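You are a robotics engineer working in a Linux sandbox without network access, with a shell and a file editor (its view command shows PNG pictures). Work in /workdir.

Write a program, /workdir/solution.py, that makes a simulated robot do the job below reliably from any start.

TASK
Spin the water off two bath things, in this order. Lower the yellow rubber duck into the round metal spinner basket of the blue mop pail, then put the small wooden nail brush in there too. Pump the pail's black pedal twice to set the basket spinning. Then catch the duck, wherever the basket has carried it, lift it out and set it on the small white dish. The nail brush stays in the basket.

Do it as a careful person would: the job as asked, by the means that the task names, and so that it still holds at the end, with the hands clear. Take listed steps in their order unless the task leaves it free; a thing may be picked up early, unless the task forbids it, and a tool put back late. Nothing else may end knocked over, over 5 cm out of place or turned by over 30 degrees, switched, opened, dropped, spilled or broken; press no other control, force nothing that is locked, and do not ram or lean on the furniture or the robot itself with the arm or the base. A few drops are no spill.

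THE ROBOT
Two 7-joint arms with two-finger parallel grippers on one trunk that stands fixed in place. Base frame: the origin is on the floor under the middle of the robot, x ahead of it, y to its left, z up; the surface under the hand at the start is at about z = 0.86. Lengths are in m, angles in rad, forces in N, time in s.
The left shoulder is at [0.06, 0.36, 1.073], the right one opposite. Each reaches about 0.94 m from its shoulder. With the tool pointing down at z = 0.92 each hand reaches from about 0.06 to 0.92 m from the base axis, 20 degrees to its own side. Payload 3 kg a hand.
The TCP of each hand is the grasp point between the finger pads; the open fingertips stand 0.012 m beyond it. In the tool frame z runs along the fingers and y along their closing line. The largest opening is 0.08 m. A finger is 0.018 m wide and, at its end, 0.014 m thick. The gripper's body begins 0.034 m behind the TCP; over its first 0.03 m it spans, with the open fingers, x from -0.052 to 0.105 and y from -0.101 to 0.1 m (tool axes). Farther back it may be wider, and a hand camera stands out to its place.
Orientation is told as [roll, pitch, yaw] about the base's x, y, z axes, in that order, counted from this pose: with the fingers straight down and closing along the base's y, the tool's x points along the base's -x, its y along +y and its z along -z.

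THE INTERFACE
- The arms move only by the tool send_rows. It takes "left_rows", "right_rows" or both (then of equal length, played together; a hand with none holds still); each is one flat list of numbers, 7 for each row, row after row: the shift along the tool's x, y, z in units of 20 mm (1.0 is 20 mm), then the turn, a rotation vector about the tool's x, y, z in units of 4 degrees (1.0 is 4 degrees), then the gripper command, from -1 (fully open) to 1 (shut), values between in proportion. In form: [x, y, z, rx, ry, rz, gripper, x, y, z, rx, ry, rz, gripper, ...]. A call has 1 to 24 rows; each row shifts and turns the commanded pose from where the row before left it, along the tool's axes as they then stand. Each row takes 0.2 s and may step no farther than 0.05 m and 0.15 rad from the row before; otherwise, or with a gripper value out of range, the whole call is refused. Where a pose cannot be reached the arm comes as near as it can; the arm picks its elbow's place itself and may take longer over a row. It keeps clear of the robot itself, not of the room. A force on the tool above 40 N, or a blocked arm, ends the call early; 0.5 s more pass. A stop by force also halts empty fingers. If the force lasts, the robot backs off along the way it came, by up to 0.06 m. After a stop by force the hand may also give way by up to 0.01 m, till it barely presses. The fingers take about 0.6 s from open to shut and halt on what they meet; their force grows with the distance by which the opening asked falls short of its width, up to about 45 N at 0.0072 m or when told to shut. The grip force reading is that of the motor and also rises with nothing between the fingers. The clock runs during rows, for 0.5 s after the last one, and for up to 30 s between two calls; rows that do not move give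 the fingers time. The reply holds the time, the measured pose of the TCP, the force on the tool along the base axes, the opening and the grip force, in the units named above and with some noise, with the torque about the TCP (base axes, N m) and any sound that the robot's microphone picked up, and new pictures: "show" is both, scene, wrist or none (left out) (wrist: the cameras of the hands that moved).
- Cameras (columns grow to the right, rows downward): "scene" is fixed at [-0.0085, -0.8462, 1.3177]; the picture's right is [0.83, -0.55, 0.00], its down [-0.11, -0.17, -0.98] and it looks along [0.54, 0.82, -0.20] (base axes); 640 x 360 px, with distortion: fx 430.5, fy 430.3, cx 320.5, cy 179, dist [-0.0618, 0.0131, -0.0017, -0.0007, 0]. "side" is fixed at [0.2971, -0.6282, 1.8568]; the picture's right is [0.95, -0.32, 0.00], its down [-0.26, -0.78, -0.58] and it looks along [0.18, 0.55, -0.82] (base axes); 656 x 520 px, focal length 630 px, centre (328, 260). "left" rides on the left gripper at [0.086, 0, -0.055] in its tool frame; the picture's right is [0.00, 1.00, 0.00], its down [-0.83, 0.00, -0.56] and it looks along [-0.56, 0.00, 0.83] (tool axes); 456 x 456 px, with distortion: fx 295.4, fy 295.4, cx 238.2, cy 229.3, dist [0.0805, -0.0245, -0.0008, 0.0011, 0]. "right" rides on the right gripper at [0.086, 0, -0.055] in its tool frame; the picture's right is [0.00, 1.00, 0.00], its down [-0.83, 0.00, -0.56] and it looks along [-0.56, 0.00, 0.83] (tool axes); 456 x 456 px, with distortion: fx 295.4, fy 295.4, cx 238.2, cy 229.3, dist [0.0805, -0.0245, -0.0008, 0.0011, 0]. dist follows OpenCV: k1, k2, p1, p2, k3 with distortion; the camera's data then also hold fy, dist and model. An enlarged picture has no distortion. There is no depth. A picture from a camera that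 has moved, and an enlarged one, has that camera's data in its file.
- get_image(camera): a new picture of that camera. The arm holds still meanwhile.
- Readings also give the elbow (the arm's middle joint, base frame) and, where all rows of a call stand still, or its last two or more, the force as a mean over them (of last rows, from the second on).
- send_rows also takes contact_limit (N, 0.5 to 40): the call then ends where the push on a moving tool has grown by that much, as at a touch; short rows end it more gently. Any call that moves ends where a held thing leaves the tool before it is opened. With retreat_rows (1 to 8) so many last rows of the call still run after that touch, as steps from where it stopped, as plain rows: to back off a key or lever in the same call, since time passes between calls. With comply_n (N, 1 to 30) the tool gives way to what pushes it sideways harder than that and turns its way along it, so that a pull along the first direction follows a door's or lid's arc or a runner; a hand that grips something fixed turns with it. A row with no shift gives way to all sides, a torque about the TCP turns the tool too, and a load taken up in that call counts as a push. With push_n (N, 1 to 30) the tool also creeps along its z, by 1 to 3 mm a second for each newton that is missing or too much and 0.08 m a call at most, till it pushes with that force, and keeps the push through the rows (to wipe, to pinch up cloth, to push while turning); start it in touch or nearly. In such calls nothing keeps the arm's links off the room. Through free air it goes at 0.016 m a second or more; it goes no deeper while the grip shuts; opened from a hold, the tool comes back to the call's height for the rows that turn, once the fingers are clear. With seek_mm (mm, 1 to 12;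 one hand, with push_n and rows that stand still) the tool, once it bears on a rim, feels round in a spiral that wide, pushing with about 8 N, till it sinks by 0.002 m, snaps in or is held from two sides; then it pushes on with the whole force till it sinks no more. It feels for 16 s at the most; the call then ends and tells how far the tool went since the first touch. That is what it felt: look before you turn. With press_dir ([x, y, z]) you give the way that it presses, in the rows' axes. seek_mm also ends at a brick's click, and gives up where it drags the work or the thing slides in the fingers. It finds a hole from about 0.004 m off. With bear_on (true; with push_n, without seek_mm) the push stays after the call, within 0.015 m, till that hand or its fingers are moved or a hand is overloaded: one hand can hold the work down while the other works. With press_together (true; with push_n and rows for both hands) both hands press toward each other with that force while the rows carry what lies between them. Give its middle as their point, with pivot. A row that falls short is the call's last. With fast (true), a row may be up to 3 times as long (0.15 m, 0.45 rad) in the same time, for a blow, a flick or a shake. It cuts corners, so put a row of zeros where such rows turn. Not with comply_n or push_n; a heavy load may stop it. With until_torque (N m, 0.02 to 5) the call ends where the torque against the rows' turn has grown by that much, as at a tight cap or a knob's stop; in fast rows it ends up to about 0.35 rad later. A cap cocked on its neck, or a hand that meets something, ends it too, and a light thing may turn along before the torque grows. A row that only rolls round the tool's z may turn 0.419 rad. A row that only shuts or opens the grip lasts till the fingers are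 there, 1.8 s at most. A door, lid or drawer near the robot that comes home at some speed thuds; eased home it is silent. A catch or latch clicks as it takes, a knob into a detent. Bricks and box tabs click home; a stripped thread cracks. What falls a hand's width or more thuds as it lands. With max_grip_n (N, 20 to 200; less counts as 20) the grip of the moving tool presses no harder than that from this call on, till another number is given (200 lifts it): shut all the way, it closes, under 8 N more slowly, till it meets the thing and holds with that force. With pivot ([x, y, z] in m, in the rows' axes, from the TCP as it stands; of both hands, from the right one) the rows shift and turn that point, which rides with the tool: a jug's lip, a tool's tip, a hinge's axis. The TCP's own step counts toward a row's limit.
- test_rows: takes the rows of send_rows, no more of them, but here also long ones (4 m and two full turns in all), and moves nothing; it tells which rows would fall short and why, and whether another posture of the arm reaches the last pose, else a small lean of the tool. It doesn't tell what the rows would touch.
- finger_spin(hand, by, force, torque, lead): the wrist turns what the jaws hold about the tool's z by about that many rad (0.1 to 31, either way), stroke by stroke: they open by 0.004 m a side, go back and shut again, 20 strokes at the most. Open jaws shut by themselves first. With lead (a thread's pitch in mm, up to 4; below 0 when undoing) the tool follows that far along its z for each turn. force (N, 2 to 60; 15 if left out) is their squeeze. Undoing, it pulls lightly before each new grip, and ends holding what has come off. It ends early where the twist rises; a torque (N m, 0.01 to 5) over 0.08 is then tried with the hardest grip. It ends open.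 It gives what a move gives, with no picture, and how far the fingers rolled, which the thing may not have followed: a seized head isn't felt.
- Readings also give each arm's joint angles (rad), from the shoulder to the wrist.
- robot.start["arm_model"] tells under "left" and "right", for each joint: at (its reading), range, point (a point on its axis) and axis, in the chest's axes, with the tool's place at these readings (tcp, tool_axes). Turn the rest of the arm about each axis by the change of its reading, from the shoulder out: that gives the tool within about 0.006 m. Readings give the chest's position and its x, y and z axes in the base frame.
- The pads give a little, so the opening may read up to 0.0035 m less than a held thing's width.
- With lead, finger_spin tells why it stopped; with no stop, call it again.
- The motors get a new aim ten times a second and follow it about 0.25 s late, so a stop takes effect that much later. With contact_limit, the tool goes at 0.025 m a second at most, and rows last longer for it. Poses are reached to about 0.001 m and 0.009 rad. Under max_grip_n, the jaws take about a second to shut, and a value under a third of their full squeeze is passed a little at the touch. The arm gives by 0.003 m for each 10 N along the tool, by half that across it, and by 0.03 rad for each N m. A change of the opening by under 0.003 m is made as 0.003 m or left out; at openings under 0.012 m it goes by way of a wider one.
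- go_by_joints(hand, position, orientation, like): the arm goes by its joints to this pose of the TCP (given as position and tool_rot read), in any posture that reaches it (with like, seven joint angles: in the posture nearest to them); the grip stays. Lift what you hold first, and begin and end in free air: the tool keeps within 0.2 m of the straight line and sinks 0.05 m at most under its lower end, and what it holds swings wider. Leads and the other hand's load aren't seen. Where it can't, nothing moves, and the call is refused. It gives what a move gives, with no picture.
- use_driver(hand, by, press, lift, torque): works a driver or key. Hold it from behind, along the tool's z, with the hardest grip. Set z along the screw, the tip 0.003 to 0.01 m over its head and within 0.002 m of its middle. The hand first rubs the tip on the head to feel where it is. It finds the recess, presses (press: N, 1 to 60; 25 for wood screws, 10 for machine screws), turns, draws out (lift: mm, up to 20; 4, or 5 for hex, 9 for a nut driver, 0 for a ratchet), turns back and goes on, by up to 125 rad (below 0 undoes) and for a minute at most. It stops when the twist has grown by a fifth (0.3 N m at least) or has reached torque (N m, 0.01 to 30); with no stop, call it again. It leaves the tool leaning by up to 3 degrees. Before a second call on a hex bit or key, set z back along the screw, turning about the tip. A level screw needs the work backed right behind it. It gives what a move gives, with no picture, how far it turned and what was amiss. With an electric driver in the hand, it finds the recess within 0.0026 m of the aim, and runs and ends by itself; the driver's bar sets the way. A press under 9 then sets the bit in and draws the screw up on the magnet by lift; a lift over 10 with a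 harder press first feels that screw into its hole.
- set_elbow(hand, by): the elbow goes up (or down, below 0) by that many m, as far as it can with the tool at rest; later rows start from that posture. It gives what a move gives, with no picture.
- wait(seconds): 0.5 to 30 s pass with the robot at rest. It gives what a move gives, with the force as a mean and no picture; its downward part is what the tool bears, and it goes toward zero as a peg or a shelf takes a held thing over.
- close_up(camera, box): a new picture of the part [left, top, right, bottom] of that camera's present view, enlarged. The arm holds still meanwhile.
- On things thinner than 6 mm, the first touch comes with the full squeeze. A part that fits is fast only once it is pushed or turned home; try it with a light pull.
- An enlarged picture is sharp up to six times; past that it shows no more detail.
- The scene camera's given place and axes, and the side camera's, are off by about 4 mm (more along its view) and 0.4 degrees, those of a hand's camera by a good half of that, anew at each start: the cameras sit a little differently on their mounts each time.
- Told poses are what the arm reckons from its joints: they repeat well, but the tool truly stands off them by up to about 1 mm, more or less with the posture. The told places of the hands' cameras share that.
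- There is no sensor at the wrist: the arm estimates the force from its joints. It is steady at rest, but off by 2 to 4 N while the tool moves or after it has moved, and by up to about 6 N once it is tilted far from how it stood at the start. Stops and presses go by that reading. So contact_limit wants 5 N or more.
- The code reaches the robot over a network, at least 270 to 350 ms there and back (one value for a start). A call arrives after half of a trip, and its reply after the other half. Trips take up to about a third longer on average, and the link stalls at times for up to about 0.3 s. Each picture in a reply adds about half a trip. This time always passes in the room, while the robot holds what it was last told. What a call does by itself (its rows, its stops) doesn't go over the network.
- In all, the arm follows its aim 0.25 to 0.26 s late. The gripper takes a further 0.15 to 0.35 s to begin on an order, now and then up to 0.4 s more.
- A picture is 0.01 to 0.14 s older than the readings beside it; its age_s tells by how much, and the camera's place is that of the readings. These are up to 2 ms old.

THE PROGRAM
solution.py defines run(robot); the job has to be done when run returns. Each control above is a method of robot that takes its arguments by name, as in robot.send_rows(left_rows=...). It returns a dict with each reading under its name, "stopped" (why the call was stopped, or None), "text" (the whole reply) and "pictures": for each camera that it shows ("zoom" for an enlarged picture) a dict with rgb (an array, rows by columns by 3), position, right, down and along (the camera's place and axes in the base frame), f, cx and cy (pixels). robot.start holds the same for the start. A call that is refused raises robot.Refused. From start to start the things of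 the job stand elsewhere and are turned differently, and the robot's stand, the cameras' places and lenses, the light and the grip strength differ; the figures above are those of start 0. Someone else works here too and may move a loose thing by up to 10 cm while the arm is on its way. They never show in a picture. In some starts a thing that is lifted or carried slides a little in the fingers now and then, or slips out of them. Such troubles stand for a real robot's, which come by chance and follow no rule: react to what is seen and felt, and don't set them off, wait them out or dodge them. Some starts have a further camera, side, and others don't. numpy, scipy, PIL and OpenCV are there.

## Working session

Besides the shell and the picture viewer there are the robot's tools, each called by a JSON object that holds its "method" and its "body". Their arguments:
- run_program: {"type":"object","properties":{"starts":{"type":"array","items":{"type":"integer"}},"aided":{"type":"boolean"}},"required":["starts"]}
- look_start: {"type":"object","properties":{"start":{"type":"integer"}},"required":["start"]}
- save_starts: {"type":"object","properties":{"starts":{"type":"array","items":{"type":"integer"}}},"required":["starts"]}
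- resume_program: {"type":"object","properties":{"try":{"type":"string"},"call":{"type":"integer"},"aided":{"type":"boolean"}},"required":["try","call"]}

Start 0 reads:
t: 0.0
left_position: [0.5039, 0.1224, 1.3507]
left_tool_rot: [0.0, 0.0, 0.0]
left_contact_force: [0.0, 0.0, 0.0]
left_ft_torque: [0.0, 0.0, 0.0]
left_grip_width: 0.0799
left_grip_force: 0.1
left_joint angles: [0.339, -0.077, 0.143, 1.429, 0.012, 1.787, 0.483]
left_elbow: [0.11, 0.3302, 1.3942]
right_position: [0.5523, -0.3322, 1.3632]
right_tool_rot: [0.0, 0.002, 0.0]
right_contact_force: [0.0, 0.0, 0.0]
right_ft_torque: [0.0, 0.0, 0.0]
right_grip_width: 0.0799
right_grip_force: 0.0
right_joint angles: [0.044, -0.089, 0.012, 1.41, 0.002, 1.824, 0.056]
right_elbow: [0.1141, -0.357, 1.3951]
chest position: [-0.0, -0.0, 1.073]
chest axes: [[1.0, 0.0, 0.0], [0.0, 1.0, 0.0], [0.0, 0.0, 1.0]]
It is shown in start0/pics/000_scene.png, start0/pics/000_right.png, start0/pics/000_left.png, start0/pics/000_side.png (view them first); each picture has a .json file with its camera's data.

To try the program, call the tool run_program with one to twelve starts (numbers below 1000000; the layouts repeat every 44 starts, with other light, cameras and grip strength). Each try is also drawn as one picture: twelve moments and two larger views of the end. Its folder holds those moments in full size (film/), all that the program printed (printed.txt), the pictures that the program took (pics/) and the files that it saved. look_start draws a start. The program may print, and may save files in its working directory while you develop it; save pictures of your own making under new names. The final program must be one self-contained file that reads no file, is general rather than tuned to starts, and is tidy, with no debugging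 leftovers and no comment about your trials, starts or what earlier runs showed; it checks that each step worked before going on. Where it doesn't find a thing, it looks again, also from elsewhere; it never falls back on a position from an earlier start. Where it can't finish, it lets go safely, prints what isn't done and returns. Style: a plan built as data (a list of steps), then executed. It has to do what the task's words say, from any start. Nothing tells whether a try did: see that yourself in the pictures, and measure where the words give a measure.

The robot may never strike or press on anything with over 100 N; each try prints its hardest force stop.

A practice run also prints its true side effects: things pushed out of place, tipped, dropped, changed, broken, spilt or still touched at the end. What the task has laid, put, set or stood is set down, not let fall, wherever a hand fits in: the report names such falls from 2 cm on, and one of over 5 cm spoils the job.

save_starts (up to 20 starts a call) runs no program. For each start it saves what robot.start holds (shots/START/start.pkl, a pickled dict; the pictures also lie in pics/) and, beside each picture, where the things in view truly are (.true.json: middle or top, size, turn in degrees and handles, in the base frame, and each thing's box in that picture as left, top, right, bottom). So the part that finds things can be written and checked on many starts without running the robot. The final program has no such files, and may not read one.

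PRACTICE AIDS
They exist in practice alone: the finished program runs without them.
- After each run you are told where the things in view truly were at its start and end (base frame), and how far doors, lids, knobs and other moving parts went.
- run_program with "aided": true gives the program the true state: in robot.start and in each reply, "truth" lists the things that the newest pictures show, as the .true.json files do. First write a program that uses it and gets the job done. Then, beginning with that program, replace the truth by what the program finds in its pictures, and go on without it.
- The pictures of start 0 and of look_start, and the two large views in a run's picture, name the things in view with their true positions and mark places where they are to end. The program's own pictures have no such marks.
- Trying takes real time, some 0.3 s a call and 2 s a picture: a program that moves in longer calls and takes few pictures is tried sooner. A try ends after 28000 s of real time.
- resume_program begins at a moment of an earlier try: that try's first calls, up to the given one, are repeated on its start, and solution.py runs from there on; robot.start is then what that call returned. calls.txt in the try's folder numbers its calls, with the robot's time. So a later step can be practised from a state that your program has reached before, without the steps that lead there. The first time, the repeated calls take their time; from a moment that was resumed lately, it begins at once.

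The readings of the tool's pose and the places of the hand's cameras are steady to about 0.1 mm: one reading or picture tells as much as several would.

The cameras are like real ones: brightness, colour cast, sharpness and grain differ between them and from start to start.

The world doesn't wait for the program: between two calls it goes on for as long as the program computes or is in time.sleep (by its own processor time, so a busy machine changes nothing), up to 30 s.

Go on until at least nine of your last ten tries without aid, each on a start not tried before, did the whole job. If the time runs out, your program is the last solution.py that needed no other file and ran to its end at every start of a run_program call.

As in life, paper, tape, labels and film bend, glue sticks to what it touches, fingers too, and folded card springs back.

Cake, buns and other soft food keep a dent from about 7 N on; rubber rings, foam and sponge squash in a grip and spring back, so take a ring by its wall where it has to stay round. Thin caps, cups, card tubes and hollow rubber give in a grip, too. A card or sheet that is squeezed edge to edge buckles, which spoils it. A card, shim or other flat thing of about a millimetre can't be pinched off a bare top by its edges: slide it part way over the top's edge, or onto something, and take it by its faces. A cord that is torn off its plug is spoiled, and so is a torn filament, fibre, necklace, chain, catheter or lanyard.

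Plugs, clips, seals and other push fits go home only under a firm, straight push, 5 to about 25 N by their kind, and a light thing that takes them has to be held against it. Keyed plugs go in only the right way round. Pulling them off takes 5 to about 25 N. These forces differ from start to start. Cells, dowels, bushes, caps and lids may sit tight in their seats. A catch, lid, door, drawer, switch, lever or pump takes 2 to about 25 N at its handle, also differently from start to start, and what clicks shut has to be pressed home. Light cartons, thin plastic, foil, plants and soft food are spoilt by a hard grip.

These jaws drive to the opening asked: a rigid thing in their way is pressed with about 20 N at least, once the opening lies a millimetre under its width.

```bash
cd /workdir; ls -laR . | head -50; cat start0/pics/*.json; nproc; free -g; python3 -c "import cv2, scipy, numpy; print(cv2.__version__, scipy.__version__, numpy.__version__)"; python3 --version; pip list 2>/dev/null
```

```text
.:
total 16
drwxr-xr-x  4 agent agent 4096 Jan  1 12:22 .
drwxr-xr-x 22 root  root  4096 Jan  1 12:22 ..
drwxr-xr-x  2 agent agent 4096 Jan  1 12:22 pics
drwxr-xr-x  3 agent agent 4096 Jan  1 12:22 start0

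./pics:
total 8
drwxr-xr-x 2 agent agent 4096 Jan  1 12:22 .
drwxr-xr-x 4 agent agent 4096 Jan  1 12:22 ..

./start0:
total 12
drwxr-xr-x 3 agent agent 4096 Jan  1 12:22 .
drwxr-xr-x 4 agent agent 4096 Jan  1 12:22 ..
drwxr-xr-x 2 agent agent 4096 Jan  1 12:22 pics

./start0/pics:
total 1644
drwxr-xr-x 2 agent agent   4096 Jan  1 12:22 .
drwxr-xr-x 3 agent agent   4096 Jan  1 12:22 ..
-rw-r--r-- 1 agent agent    274 Jan  1  1970 000_left.json
-rw-r--r-- 1 agent agent 367022 Jan  1  1970 000_left.png
-rw-r--r-- 1 agent agent    277 Jan  1  1970 000_right.json
-rw-r--r-- 1 agent agent 321710 Jan  1  1970 000_right.png
-rw-r--r-- 1 agent agent    280 Jan  1  1970 000_scene.json
-rw-r--r-- 1 agent agent 343342 Jan  1  1970 000_scene.png
-rw-r--r-- 1 agent agent    197 Jan  1  1970 000_side.json
-rw-r--r-- 1 agent agent 618658 Jan  1  1970 000_side.png
{"position": [0.418, 0.122, 1.4039], "right": [-0.0004, 1.0, -0.0006], "down": [0.8274, 0.0007, 0.5618], "along": [0.5618, -0.0003, -0.8274], "f": 295.4, "cx": 238.2, "cy": 229.3, "fy": 295.4, "dist": [0.0805, -0.0245, -0.0008, 0.0011, 0], "model": "radial", "age_s": 0.086}{"position": [0.4663, -0.3325, 1.4177], "right": [-0.0001, 1.0, -0.0003], "down": [0.8284, 0.0003, 0.5602], "along": [0.5602, -0.0002, -0.8284], "f": 295.4, "cx": 238.2, "cy": 229.3, "fy": 295.4, "dist": [0.0805, -0.0245, -0.0008, 0.0011, 0], "model": "radial", "age_s": 0.109}{"position": [-0.0085, -0.8462, 1.3177], "right": [0.8347, -0.5507, 0.0], "down": [-0.1119, -0.1696, -0.9791], "along": [0.5392, 0.8173, -0.2032], "f": 430.5, "cx": 320.5, "cy": 179.0, "fy": 430.3, "dist": [-0.0618, 0.0131, -0.0017, -0.0007, 0], "model": "radial", "age_s": 0.108}{"position": [0.2971, -0.6282, 1.8568], "right": [0.949, -0.3153, 0.0], "down": [-0.2579, -0.7762, -0.5754], "along":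 [0.1814, 0.546, -0.8179], "f": 629.5, "cx": 328.0, "cy": 260.0, "age_s": 0.101}2
               total        used        free      shared  buff/cache   available
Mem:               3           0           3           0           0           3
Swap:              0           0           0
4.12.0 1.16.1 2.3.5
Python 3.13.15
```

View /workdir/start0/pics/000_scene.png

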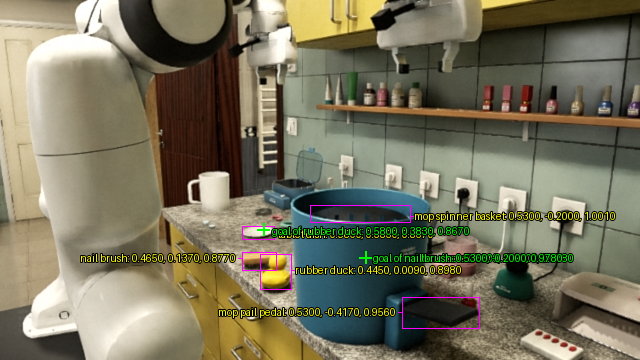

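View /workdir/start0/pics/000_side.png

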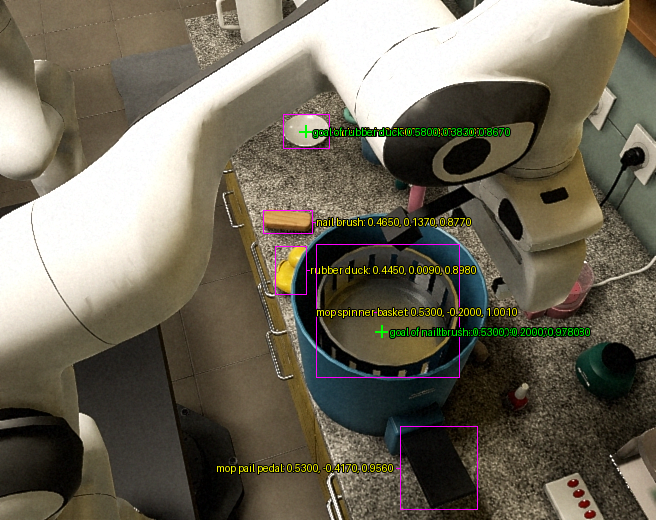

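View /workdir/start0/pics/000_left.png

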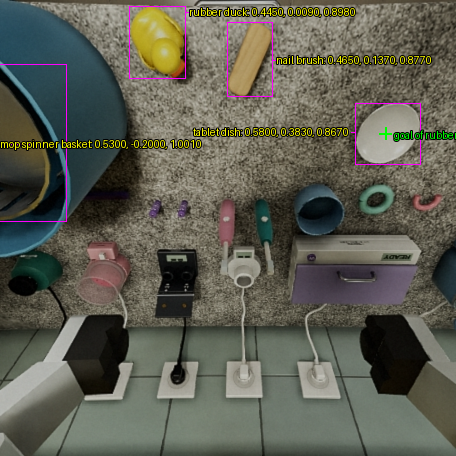

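View /workdir/start0/pics/000_right.png

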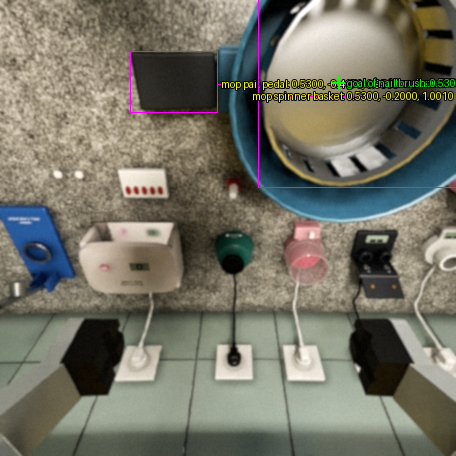

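{"method": "save_starts", "body": {"starts": [0,1,2,3,4,5,6,7,8,9,10,11,12,13,14,15,16,17,18,19]}}

```text
shots/0: start.pkl, pics/000_scene.true.json, pics/000_right.true.json, pics/000_left.true.json, pics/000_side.true.json
shots/1: start.pkl, pics/000_scene.true.json, pics/000_right.true.json, pics/000_left.true.json, pics/000_side.true.json
shots/2: start.pkl, pics/000_scene.true.json, pics/000_right.true.json, pics/000_left.true.json, pics/000_side.true.json
shots/3: start.pkl, pics/000_scene.true.json, pics/000_right.true.json, pics/000_left.true.json, pics/000_side.true.json
shots/4: start.pkl, pics/000_scene.true.json, pics/000_right.true.json, pics/000_left.true.json, pics/000_side.true.json
shots/5: start.pkl, pics/000_scene.true.json, pics/000_right.true.json, pics/000_left.true.json, pics/000_side.true.json
shots/6: start.pkl, pics/000_scene.true.json, pics/000_right.true.json, pics/000_left.true.json, pics/000_side.true.json
shots/7: start.pkl, pics/000_scene.true.json, pics/000_right.true.json, pics/000_left.true.json, pics/000_side.true.json
shots/8: start.pkl, pics/000_scene.true.json, pics/000_right.true.json, pics/000_left.true.json, pics/000_side.true.json
shots/9: start.pkl, pics/000_scene.true.json, pics/000_right.true.json, pics/000_left.true.json, pics/000_side.true.json
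shots/10: start.pkl, pics/000_scene.true.json, pics/000_right.true.json, pics/000_left.true.json, pics/000_side.true.json
shots/11: start.pkl, pics/000_scene.true.json, pics/000_right.true.json, pics/000_left.true.json, pics/000_side.true.json
shots/12: start.pkl, pics/000_scene.true.json, pics/000_right.true.json, pics/000_left.true.json, pics/000_side.true.json
shots/13: start.pkl, pics/000_scene.true.json, pics/000_right.true.json, pics/000_left.true.json, pics/000_side.true.json
shots/14: start.pkl, pics/000_scene.true.json, pics/000_right.true.json, pics/000_left.true.json, pics/000_side.true.json
shots/15: start.pkl, pics/000_scene.true.json, pics/000_right.true.json, pics/000_left.true.json, pics/000_side.true.json
shots/16: start.pkl, pics/000_scene.true.json, pics/000_right.true.json, pics/000_left.true.json, pics/000_side.true.json
shots/17: start.pkl, pics/000_scene.true.json, pics/000_right.true.json, pics/000_left.true.json, pics/000_side.true.json
shots/18: start.pkl, pics/000_scene.true.json, pics/000_right.true.json, pics/000_left.true.json, pics/000_side.true.json
shots/19: start.pkl, pics/000_scene.true.json, pics/000_right.true.json, pics/000_left.true.json, pics/000_side.true.json
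```

```bash
cd /workdir; ls -R shots/0; cat shots/0/pics/*.true.json; python3 -c "
import pickle
d=pickle.load(open('shots/0/start.pkl','rb'))
for k,v in d.items():
    if k=='pictures':
        for c,p in v.items(): print(c,{a:(b if a!='rgb' else (b.shape,b.dtype)) for a,b in p.items()})
    else: print(k,repr(v))
"
```

```text
shots/0:
pics
start.pkl

shots/0/pics:
000_left.json
000_left.png
000_left.true.json
000_right.json
000_right.png
000_right.true.json
000_scene.json
000_scene.png
000_scene.true.json
000_side.json
000_side.png
000_side.true.json
{"time_s": 0.0, "things": [{"name": "rubber duck", "centre": [0.445, 0.009, 0.898], "size": [0.086, 0.068, 0.075], "yaw": 42.0, "tilt": 0, "foot_top_z": [0.86, 0.935], "box": [129, 6, 185, 78]}, {"name": "mop spinner basket", "top": [0.53, -0.2, 0.978], "size": [0.18, 0.18], "yaw": 1.0}, {"name": "nail brush", "centre": [0.465, 0.137, 0.877], "size": [0.095, 0.036, 0.034], "yaw": -25.0, "tilt": 0, "foot_top_z": [0.86, 0.894], "box": [227, 22, 272, 96]}, {"name": "mop pail pedal", "centre": [0.53, -0.417, 0.956], "handles": [[0.53, -0.445, 0.969]], "moves": "turns", "axis": [1.0, 0.0, 0.0], "pivot": [0.53, -0.363, 0.945], "now": -0.0, "shut_open": [0.0, 42.0]}, {"name": "tablet dish", "centre": [0.58, 0.383, 0.867], "size": [0.104, 0.104, 0.013], "yaw": -99.0, "tilt": 0, "foot_top_z": [0.86, 0.873], "box": [355, 103, 420, 164]}, {"name": "mop spinner basket", "centre": [0.53, -0.2, 1.001], "moves": "turns", "axis": [0.0, 0.0, 1.0], "pivot": [0.53, -0.2, 0.97], "now": 1.3, "shut_open": [0.0, 360.0], "box": [-4, 64, 66, 221]}]}{"time_s": 0.0, "things": [{"name": "rubber duck", "centre": [0.445, 0.009, 0.898], "size": [0.086, 0.068, 0.075], "yaw": 42.0, "tilt": 0, "foot_top_z": [0.86, 0.935]}, {"name": "mop spinner basket",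 "top": [0.53, -0.2, 0.978], "size": [0.18, 0.18], "yaw": 1.0}, {"name": "nail brush", "centre": [0.465, 0.137, 0.877], "size": [0.095, 0.036, 0.034], "yaw": -25.0, "tilt": 0, "foot_top_z": [0.86, 0.894]}, {"name": "mop pail pedal", "centre": [0.53, -0.417, 0.956], "handles": [[0.53, -0.445, 0.969]], "moves": "turns", "axis": [1.0, 0.0, 0.0], "pivot": [0.53, -0.363, 0.945], "now": -0.0, "shut_open": [0.0, 42.0], "box": [130, 51, 217, 112]}, {"name": "tablet dish", "centre": [0.58, 0.383, 0.867], "size": [0.104, 0.104, 0.013], "yaw": -99.0, "tilt": 0, "foot_top_z": [0.86, 0.873]}, {"name": "mop spinner basket", "centre": [0.53, -0.2, 1.001], "moves": "turns", "axis": [0.0, 0.0, 1.0], "pivot": [0.53, -0.2, 0.97], "now": 1.3, "shut_open": [0.0, 360.0], "box": [258, -16, 472, 187]}]}{"time_s": 0.0, "things": [{"name": "rubber duck", "centre": [0.445, 0.009, 0.898], "size": [0.086, 0.068, 0.075], "yaw": 42.0, "tilt": 0, "foot_top_z": [0.86, 0.935], "box": [260, 254, 291, 289]}, {"name": "mop spinner basket", "top": [0.53, -0.2, 0.978], "size": [0.18, 0.18], "yaw": 1.0}, {"name": "nail brush", "centre": [0.465, 0.137, 0.877], "size": [0.095, 0.036, 0.034], "yaw": -25.0, "tilt": 0, "foot_top_z": [0.86, 0.894], "box": [242, 252, 276, 270]}, {"name": "mop pail pedal", "centre": [0.53, -0.417, 0.956], "handles": [[0.53, -0.445, 0.969]], "moves": "turns", "axis": [1.0, 0.0, 0.0], "pivot": [0.53, -0.363, 0.945], "now": -0.0, "shut_open": [0.0, 42.0], "box": [402, 297, 479, 328]}, {"name": "tablet dish", "centre": [0.58, 0.383, 0.867], "size": [0.104, 0.104, 0.013], "yaw": -99.0, "tilt": 0, "foot_top_z": [0.86, 0.873], "box": [242, 226, 274, 239]}, {"name": "mop spinner basket", "centre": [0.53, -0.2, 1.001], "moves": "turns", "axis": [0.0, 0.0, 1.0], "pivot": [0.53, -0.2, 0.97], "now":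 1.3, "shut_open": [0.0, 360.0], "box": [310, 205, 410, 222]}]}{"time_s": 0.0, "things": [{"name": "rubber duck", "centre": [0.445, 0.009, 0.898], "size": [0.086, 0.068, 0.075], "yaw": 42.0, "tilt": 0, "foot_top_z": [0.86, 0.935], "box": [275, 246, 306, 294]}, {"name": "mop spinner basket", "top": [0.53, -0.2, 0.978], "size": [0.18, 0.18], "yaw": 1.0}, {"name": "nail brush", "centre": [0.465, 0.137, 0.877], "size": [0.095, 0.036, 0.034], "yaw": -25.0, "tilt": 0, "foot_top_z": [0.86, 0.894], "box": [263, 210, 312, 233]}, {"name": "mop pail pedal", "centre": [0.53, -0.417, 0.956], "handles": [[0.53, -0.445, 0.969]], "moves": "turns", "axis": [1.0, 0.0, 0.0], "pivot": [0.53, -0.363, 0.945], "now": -0.0, "shut_open": [0.0, 42.0], "box": [400, 426, 477, 509]}, {"name": "tablet dish", "centre": [0.58, 0.383, 0.867], "size": [0.104, 0.104, 0.013], "yaw": -99.0, "tilt": 0, "foot_top_z": [0.86, 0.873], "box": [283, 114, 329, 148]}, {"name": "mop spinner basket", "centre": [0.53, -0.2, 1.001], "moves": "turns", "axis": [0.0, 0.0, 1.0], "pivot": [0.53, -0.2, 0.97], "now": 1.3, "shut_open": [0.0, 360.0], "box": [316, 244, 459, 377]}]}stopped None
text 't: 0.0\nleft_position: [0.5039, 0.1224, 1.3507]\nleft_tool_rot: [0.0, 0.0, 0.0]\nleft_contact_force: [0.0, 0.0, 0.0]\nleft_ft_torque: [0.0, 0.0, 0.0]\nleft_grip_width: 0.0799\nleft_grip_force: 0.1\nleft_joint angles: [0.339, -0.077, 0.143, 1.429, 0.012, 1.787, 0.483]\nleft_elbow: [0.11, 0.3302, 1.3942]\nright_position: [0.5523, -0.3322, 1.3632]\nright_tool_rot: [0.0, 0.002, 0.0]\nright_contact_force: [0.0, 0.0, 0.0]\nright_ft_torque: [0.0, 0.0, 0.0]\nright_grip_width: 0.0799\nright_grip_force: 0.0\nright_joint angles: [0.044, -0.089, 0.012, 1.41, 0.002, 1.824, 0.056]\nright_elbow: [0.1141, -0.357, 1.3951]\nchest position: [-0.0, -0.0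, 1.073]\nchest axes: [[1.0, 0.0, 0.0], [0.0, 1.0, 0.0], [0.0, 0.0, 1.0]]'
t 0.0
left_position [0.5039, 0.1224, 1.3507]
left_tool_rot [0.0, 0.0, 0.0]
left_contact_force [0.0, 0.0, 0.0]
left_ft_torque [0.0, 0.0, 0.0]
left_grip_width 0.0799
left_grip_force 0.1
left_joint angles [0.339, -0.077, 0.143, 1.429, 0.012, 1.787, 0.483]
left_elbow [0.11, 0.3302, 1.3942]
right_position [0.5523, -0.3322, 1.3632]
right_tool_rot [0.0, 0.002, 0.0]
right_contact_force [0.0, 0.0, 0.0]
right_ft_torque [0.0, 0.0, 0.0]
right_grip_width 0.0799
right_grip_force 0.0
right_joint angles [0.044, -0.089, 0.012, 1.41, 0.002, 1.824, 0.056]
right_elbow [0.1141, -0.357, 1.3951]
chest position [-0.0, -0.0, 1.073]
chest axes [[1.0, 0.0, 0.0], [0.0, 1.0, 0.0], [0.0, 0.0, 1.0]]
scene {'position': array([-0.0085, -0.8462,  1.3177]), 'right': array([ 0.8347, -0.5507,  0.    ]), 'down': array([-0.1119, -0.1696, -0.9791]), 'along': array([ 0.5392,  0.8173, -0.2032]), 'f': 430.5, 'cx': 320.5, 'cy': 179.0, 'fy': 430.3, 'dist': array([-0.0618,  0.0131, -0.0017, -0.0007,  0.    ]), 'model': 'radial', 'age_s': 0.108, 'rgb': ((360, 640, 3), dtype('uint8'))}
right {'position': array([ 0.4663, -0.3325,  1.4177]), 'right': array([-1.e-04,  1.e+00, -3.e-04]), 'down': array([8.284e-01, 3.000e-04, 5.602e-01]), 'along': array([ 5.602e-01, -2.000e-04, -8.284e-01]), 'f': 295.4, 'cx': 238.2, 'cy': 229.3, 'fy': 295.4, 'dist': array([ 0.0805, -0.0245, -0.0008,  0.0011,  0.    ]), 'model': 'radial', 'age_s': 0.109, 'rgb': ((456, 456, 3), dtype('uint8'))}
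left {'position': array([0.418 , 0.122 , 1.4039]), 'right': array([-4.e-04,  1.e+00, -6.e-04]), 'down': array([8.274e-01, 7.000e-04, 5.618e-01]), 'along': array([ 5.618e-01, -3.000e-04, -8.274e-01]), 'f': 295.4, 'cx': 238.2, 'cy': 229.3, 'fy': 295.4, 'dist': array([ 0.0805, -0.0245, -0.0008,  0.0011,  0.    ]), 'model': 'radial', 'age_s': 0.086, 'rgb': ((456, 456, 3), dtype('uint8'))}
side {'position': array([ 0.2971, -0.6282,  1.8568]), 'right': array([ 0.949 , -0.3153,  0.    ]), 'down': array([-0.2579, -0.7762, -0.5754]), 'along': array([ 0.1814,  0.546 , -0.8179]), 'f': 629.5, 'cx': 328.0, 'cy': 260.0, 'age_s': 0.101, 'rgb': ((520, 656, 3), dtype('uint8'))}
arm_model {'left': {'at': [0.33877, -0.07662, 0.14224, 1.4296, 0.01187, 1.78792, 0.48293], 'range': [[-2.86234, 2.86234], [-1.72788, 1.72788], [-2.86234, 2.86234], [0.10472, 3.03687], [-2.86234, 2.86234], [-0.57596, 3.12414], [-3.64774, 2.07694]], 'point': [[0.06, 0.36, 0.0], [0.06, 0.36, 0.0], [0.0372, 0.368, 0.3151], [0.1101, 0.3299, 0.3213], [0.426, 0.1632, 0.4846], [0.426, 0.1632, 0.4846], [0.5039, 0.1222, 0.3776]], 'axis': [[0.0, 0.0, -1.0], [0.3324, 0.9431, 0.0], [0.0722, -0.0255, -0.9971], [0.4624, 0.8866, 0.0109], [-0.8648, 0.4536, -0.2154], [0.4647, 0.8855, -0.0007], [0.0004, 0.0006, 1.0]], 'slides': [False, False, False, False, False, False, False], 'tcp': [0.5038, 0.1222, 0.2776], 'tool_axes': [[-1.0, 0.0003, 0.0004], [0.0003, 1.0, -0.0006], [-0.0004, -0.0006, -1.0]]}, 'right': {'at': [0.04346, -0.08971, 0.01204, 1.40935, 0.00105, 1.82404, 0.0562], 'range': [[-2.86234, 2.86234], [-1.72788, 1.72788], [-2.86234, 2.86234], [0.10472, 3.03687], [-2.86234, 2.86234], [-0.57596, 3.12414], [-3.64774, 2.07694]], 'point': [[0.06, -0.36, 0.0], [0.06, -0.36, 0.0], [0.0317, -0.3612, 0.3147], [0.1138, -0.3567, 0.3221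], [0.4647, -0.337, 0.4974], [0.4647, -0.337, 0.4974], [0.5523, -0.3321, 0.3903]], 'axis': [[0.0, 0.0, 1.0], [-0.0435, 0.9991, 0.0], [-0.0895, -0.0039, 0.996], [-0.0555, 0.9985, -0.0011], [0.9671, 0.0541, 0.2485], [-0.0558, 0.9984, -0.0001], [-0.0022, -0.0002, -1.0]], 'slides': [False, False, False, False, False, False, False], 'tcp': [0.5521, -0.3321, 0.2903], 'tool_axes': [[-1.0, 0.0004, 0.0022], [0.0004, 1.0, -0.0002], [-0.0022, -0.0002, -1.0]]}}
```

{"method": "save_starts", "body": {"starts": [20,21,22,23,24,25,26,27,28,29,30,31,32,33,34,35,36,37,38,39]}}

```text
shots/20: start.pkl, pics/000_scene.true.json, pics/000_right.true.json, pics/000_left.true.json, pics/000_side.true.json
shots/21: start.pkl, pics/000_scene.true.json, pics/000_right.true.json, pics/000_left.true.json, pics/000_side.true.json
shots/22: start.pkl, pics/000_scene.true.json, pics/000_right.true.json, pics/000_left.true.json, pics/000_side.true.json
shots/23: start.pkl, pics/000_scene.true.json, pics/000_right.true.json, pics/000_left.true.json, pics/000_side.true.json
shots/24: start.pkl, pics/000_scene.true.json, pics/000_right.true.json, pics/000_left.true.json, pics/000_side.true.json
shots/25: start.pkl, pics/000_scene.true.json, pics/000_right.true.json, pics/000_left.true.json, pics/000_side.true.json
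shots/26: start.pkl, pics/000_scene.true.json, pics/000_right.true.json, pics/000_left.true.json, pics/000_side.true.json
shots/27: start.pkl, pics/000_scene.true.json, pics/000_right.true.json, pics/000_left.true.json, pics/000_side.true.json
shots/28: start.pkl, pics/000_scene.true.json, pics/000_right.true.json, pics/000_left.true.json, pics/000_side.true.json
shots/29: start.pkl, pics/000_scene.true.json, pics/000_right.true.json, pics/000_left.true.json, pics/000_side.true.json
shots/30: start.pkl, pics/000_scene.true.json, pics/000_right.true.json, pics/000_left.true.json, pics/000_side.true.json
shots/31: start.pkl, pics/000_scene.true.json, pics/000_right.true.json, pics/000_left.true.json, pics/000_side.true.json
shots/32: start.pkl, pics/000_scene.true.json, pics/000_right.true.json, pics/000_left.true.json, pics/000_side.true.json
shots/33: start.pkl, pics/000_scene.true.json, pics/000_right.true.json, pics/000_left.true.json, pics/000_side.true.json
shots/34: start.pkl, pics/000_scene.true.json, pics/000_right.true.json, pics/000_left.true.json, pics/000_side.true.json
shots/35: start.pkl, pics/000_scene.true.json, pics/000_right.true.json, pics/000_left.true.json, pics/000_side.true.json
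shots/36: start.pkl, pics/000_scene.true.json, pics/000_right.true.json, pics/000_left.true.json, pics/000_side.true.json
shots/37: start.pkl, pics/000_scene.true.json, pics/000_right.true.json, pics/000_left.true.json, pics/000_side.true.json
shots/38: start.pkl, pics/000_scene.true.json, pics/000_right.true.json, pics/000_left.true.json, pics/000_side.true.json
shots/39: start.pkl, pics/000_scene.true.json, pics/000_right.true.json, pics/000_left.true.json, pics/000_side.true.json
```

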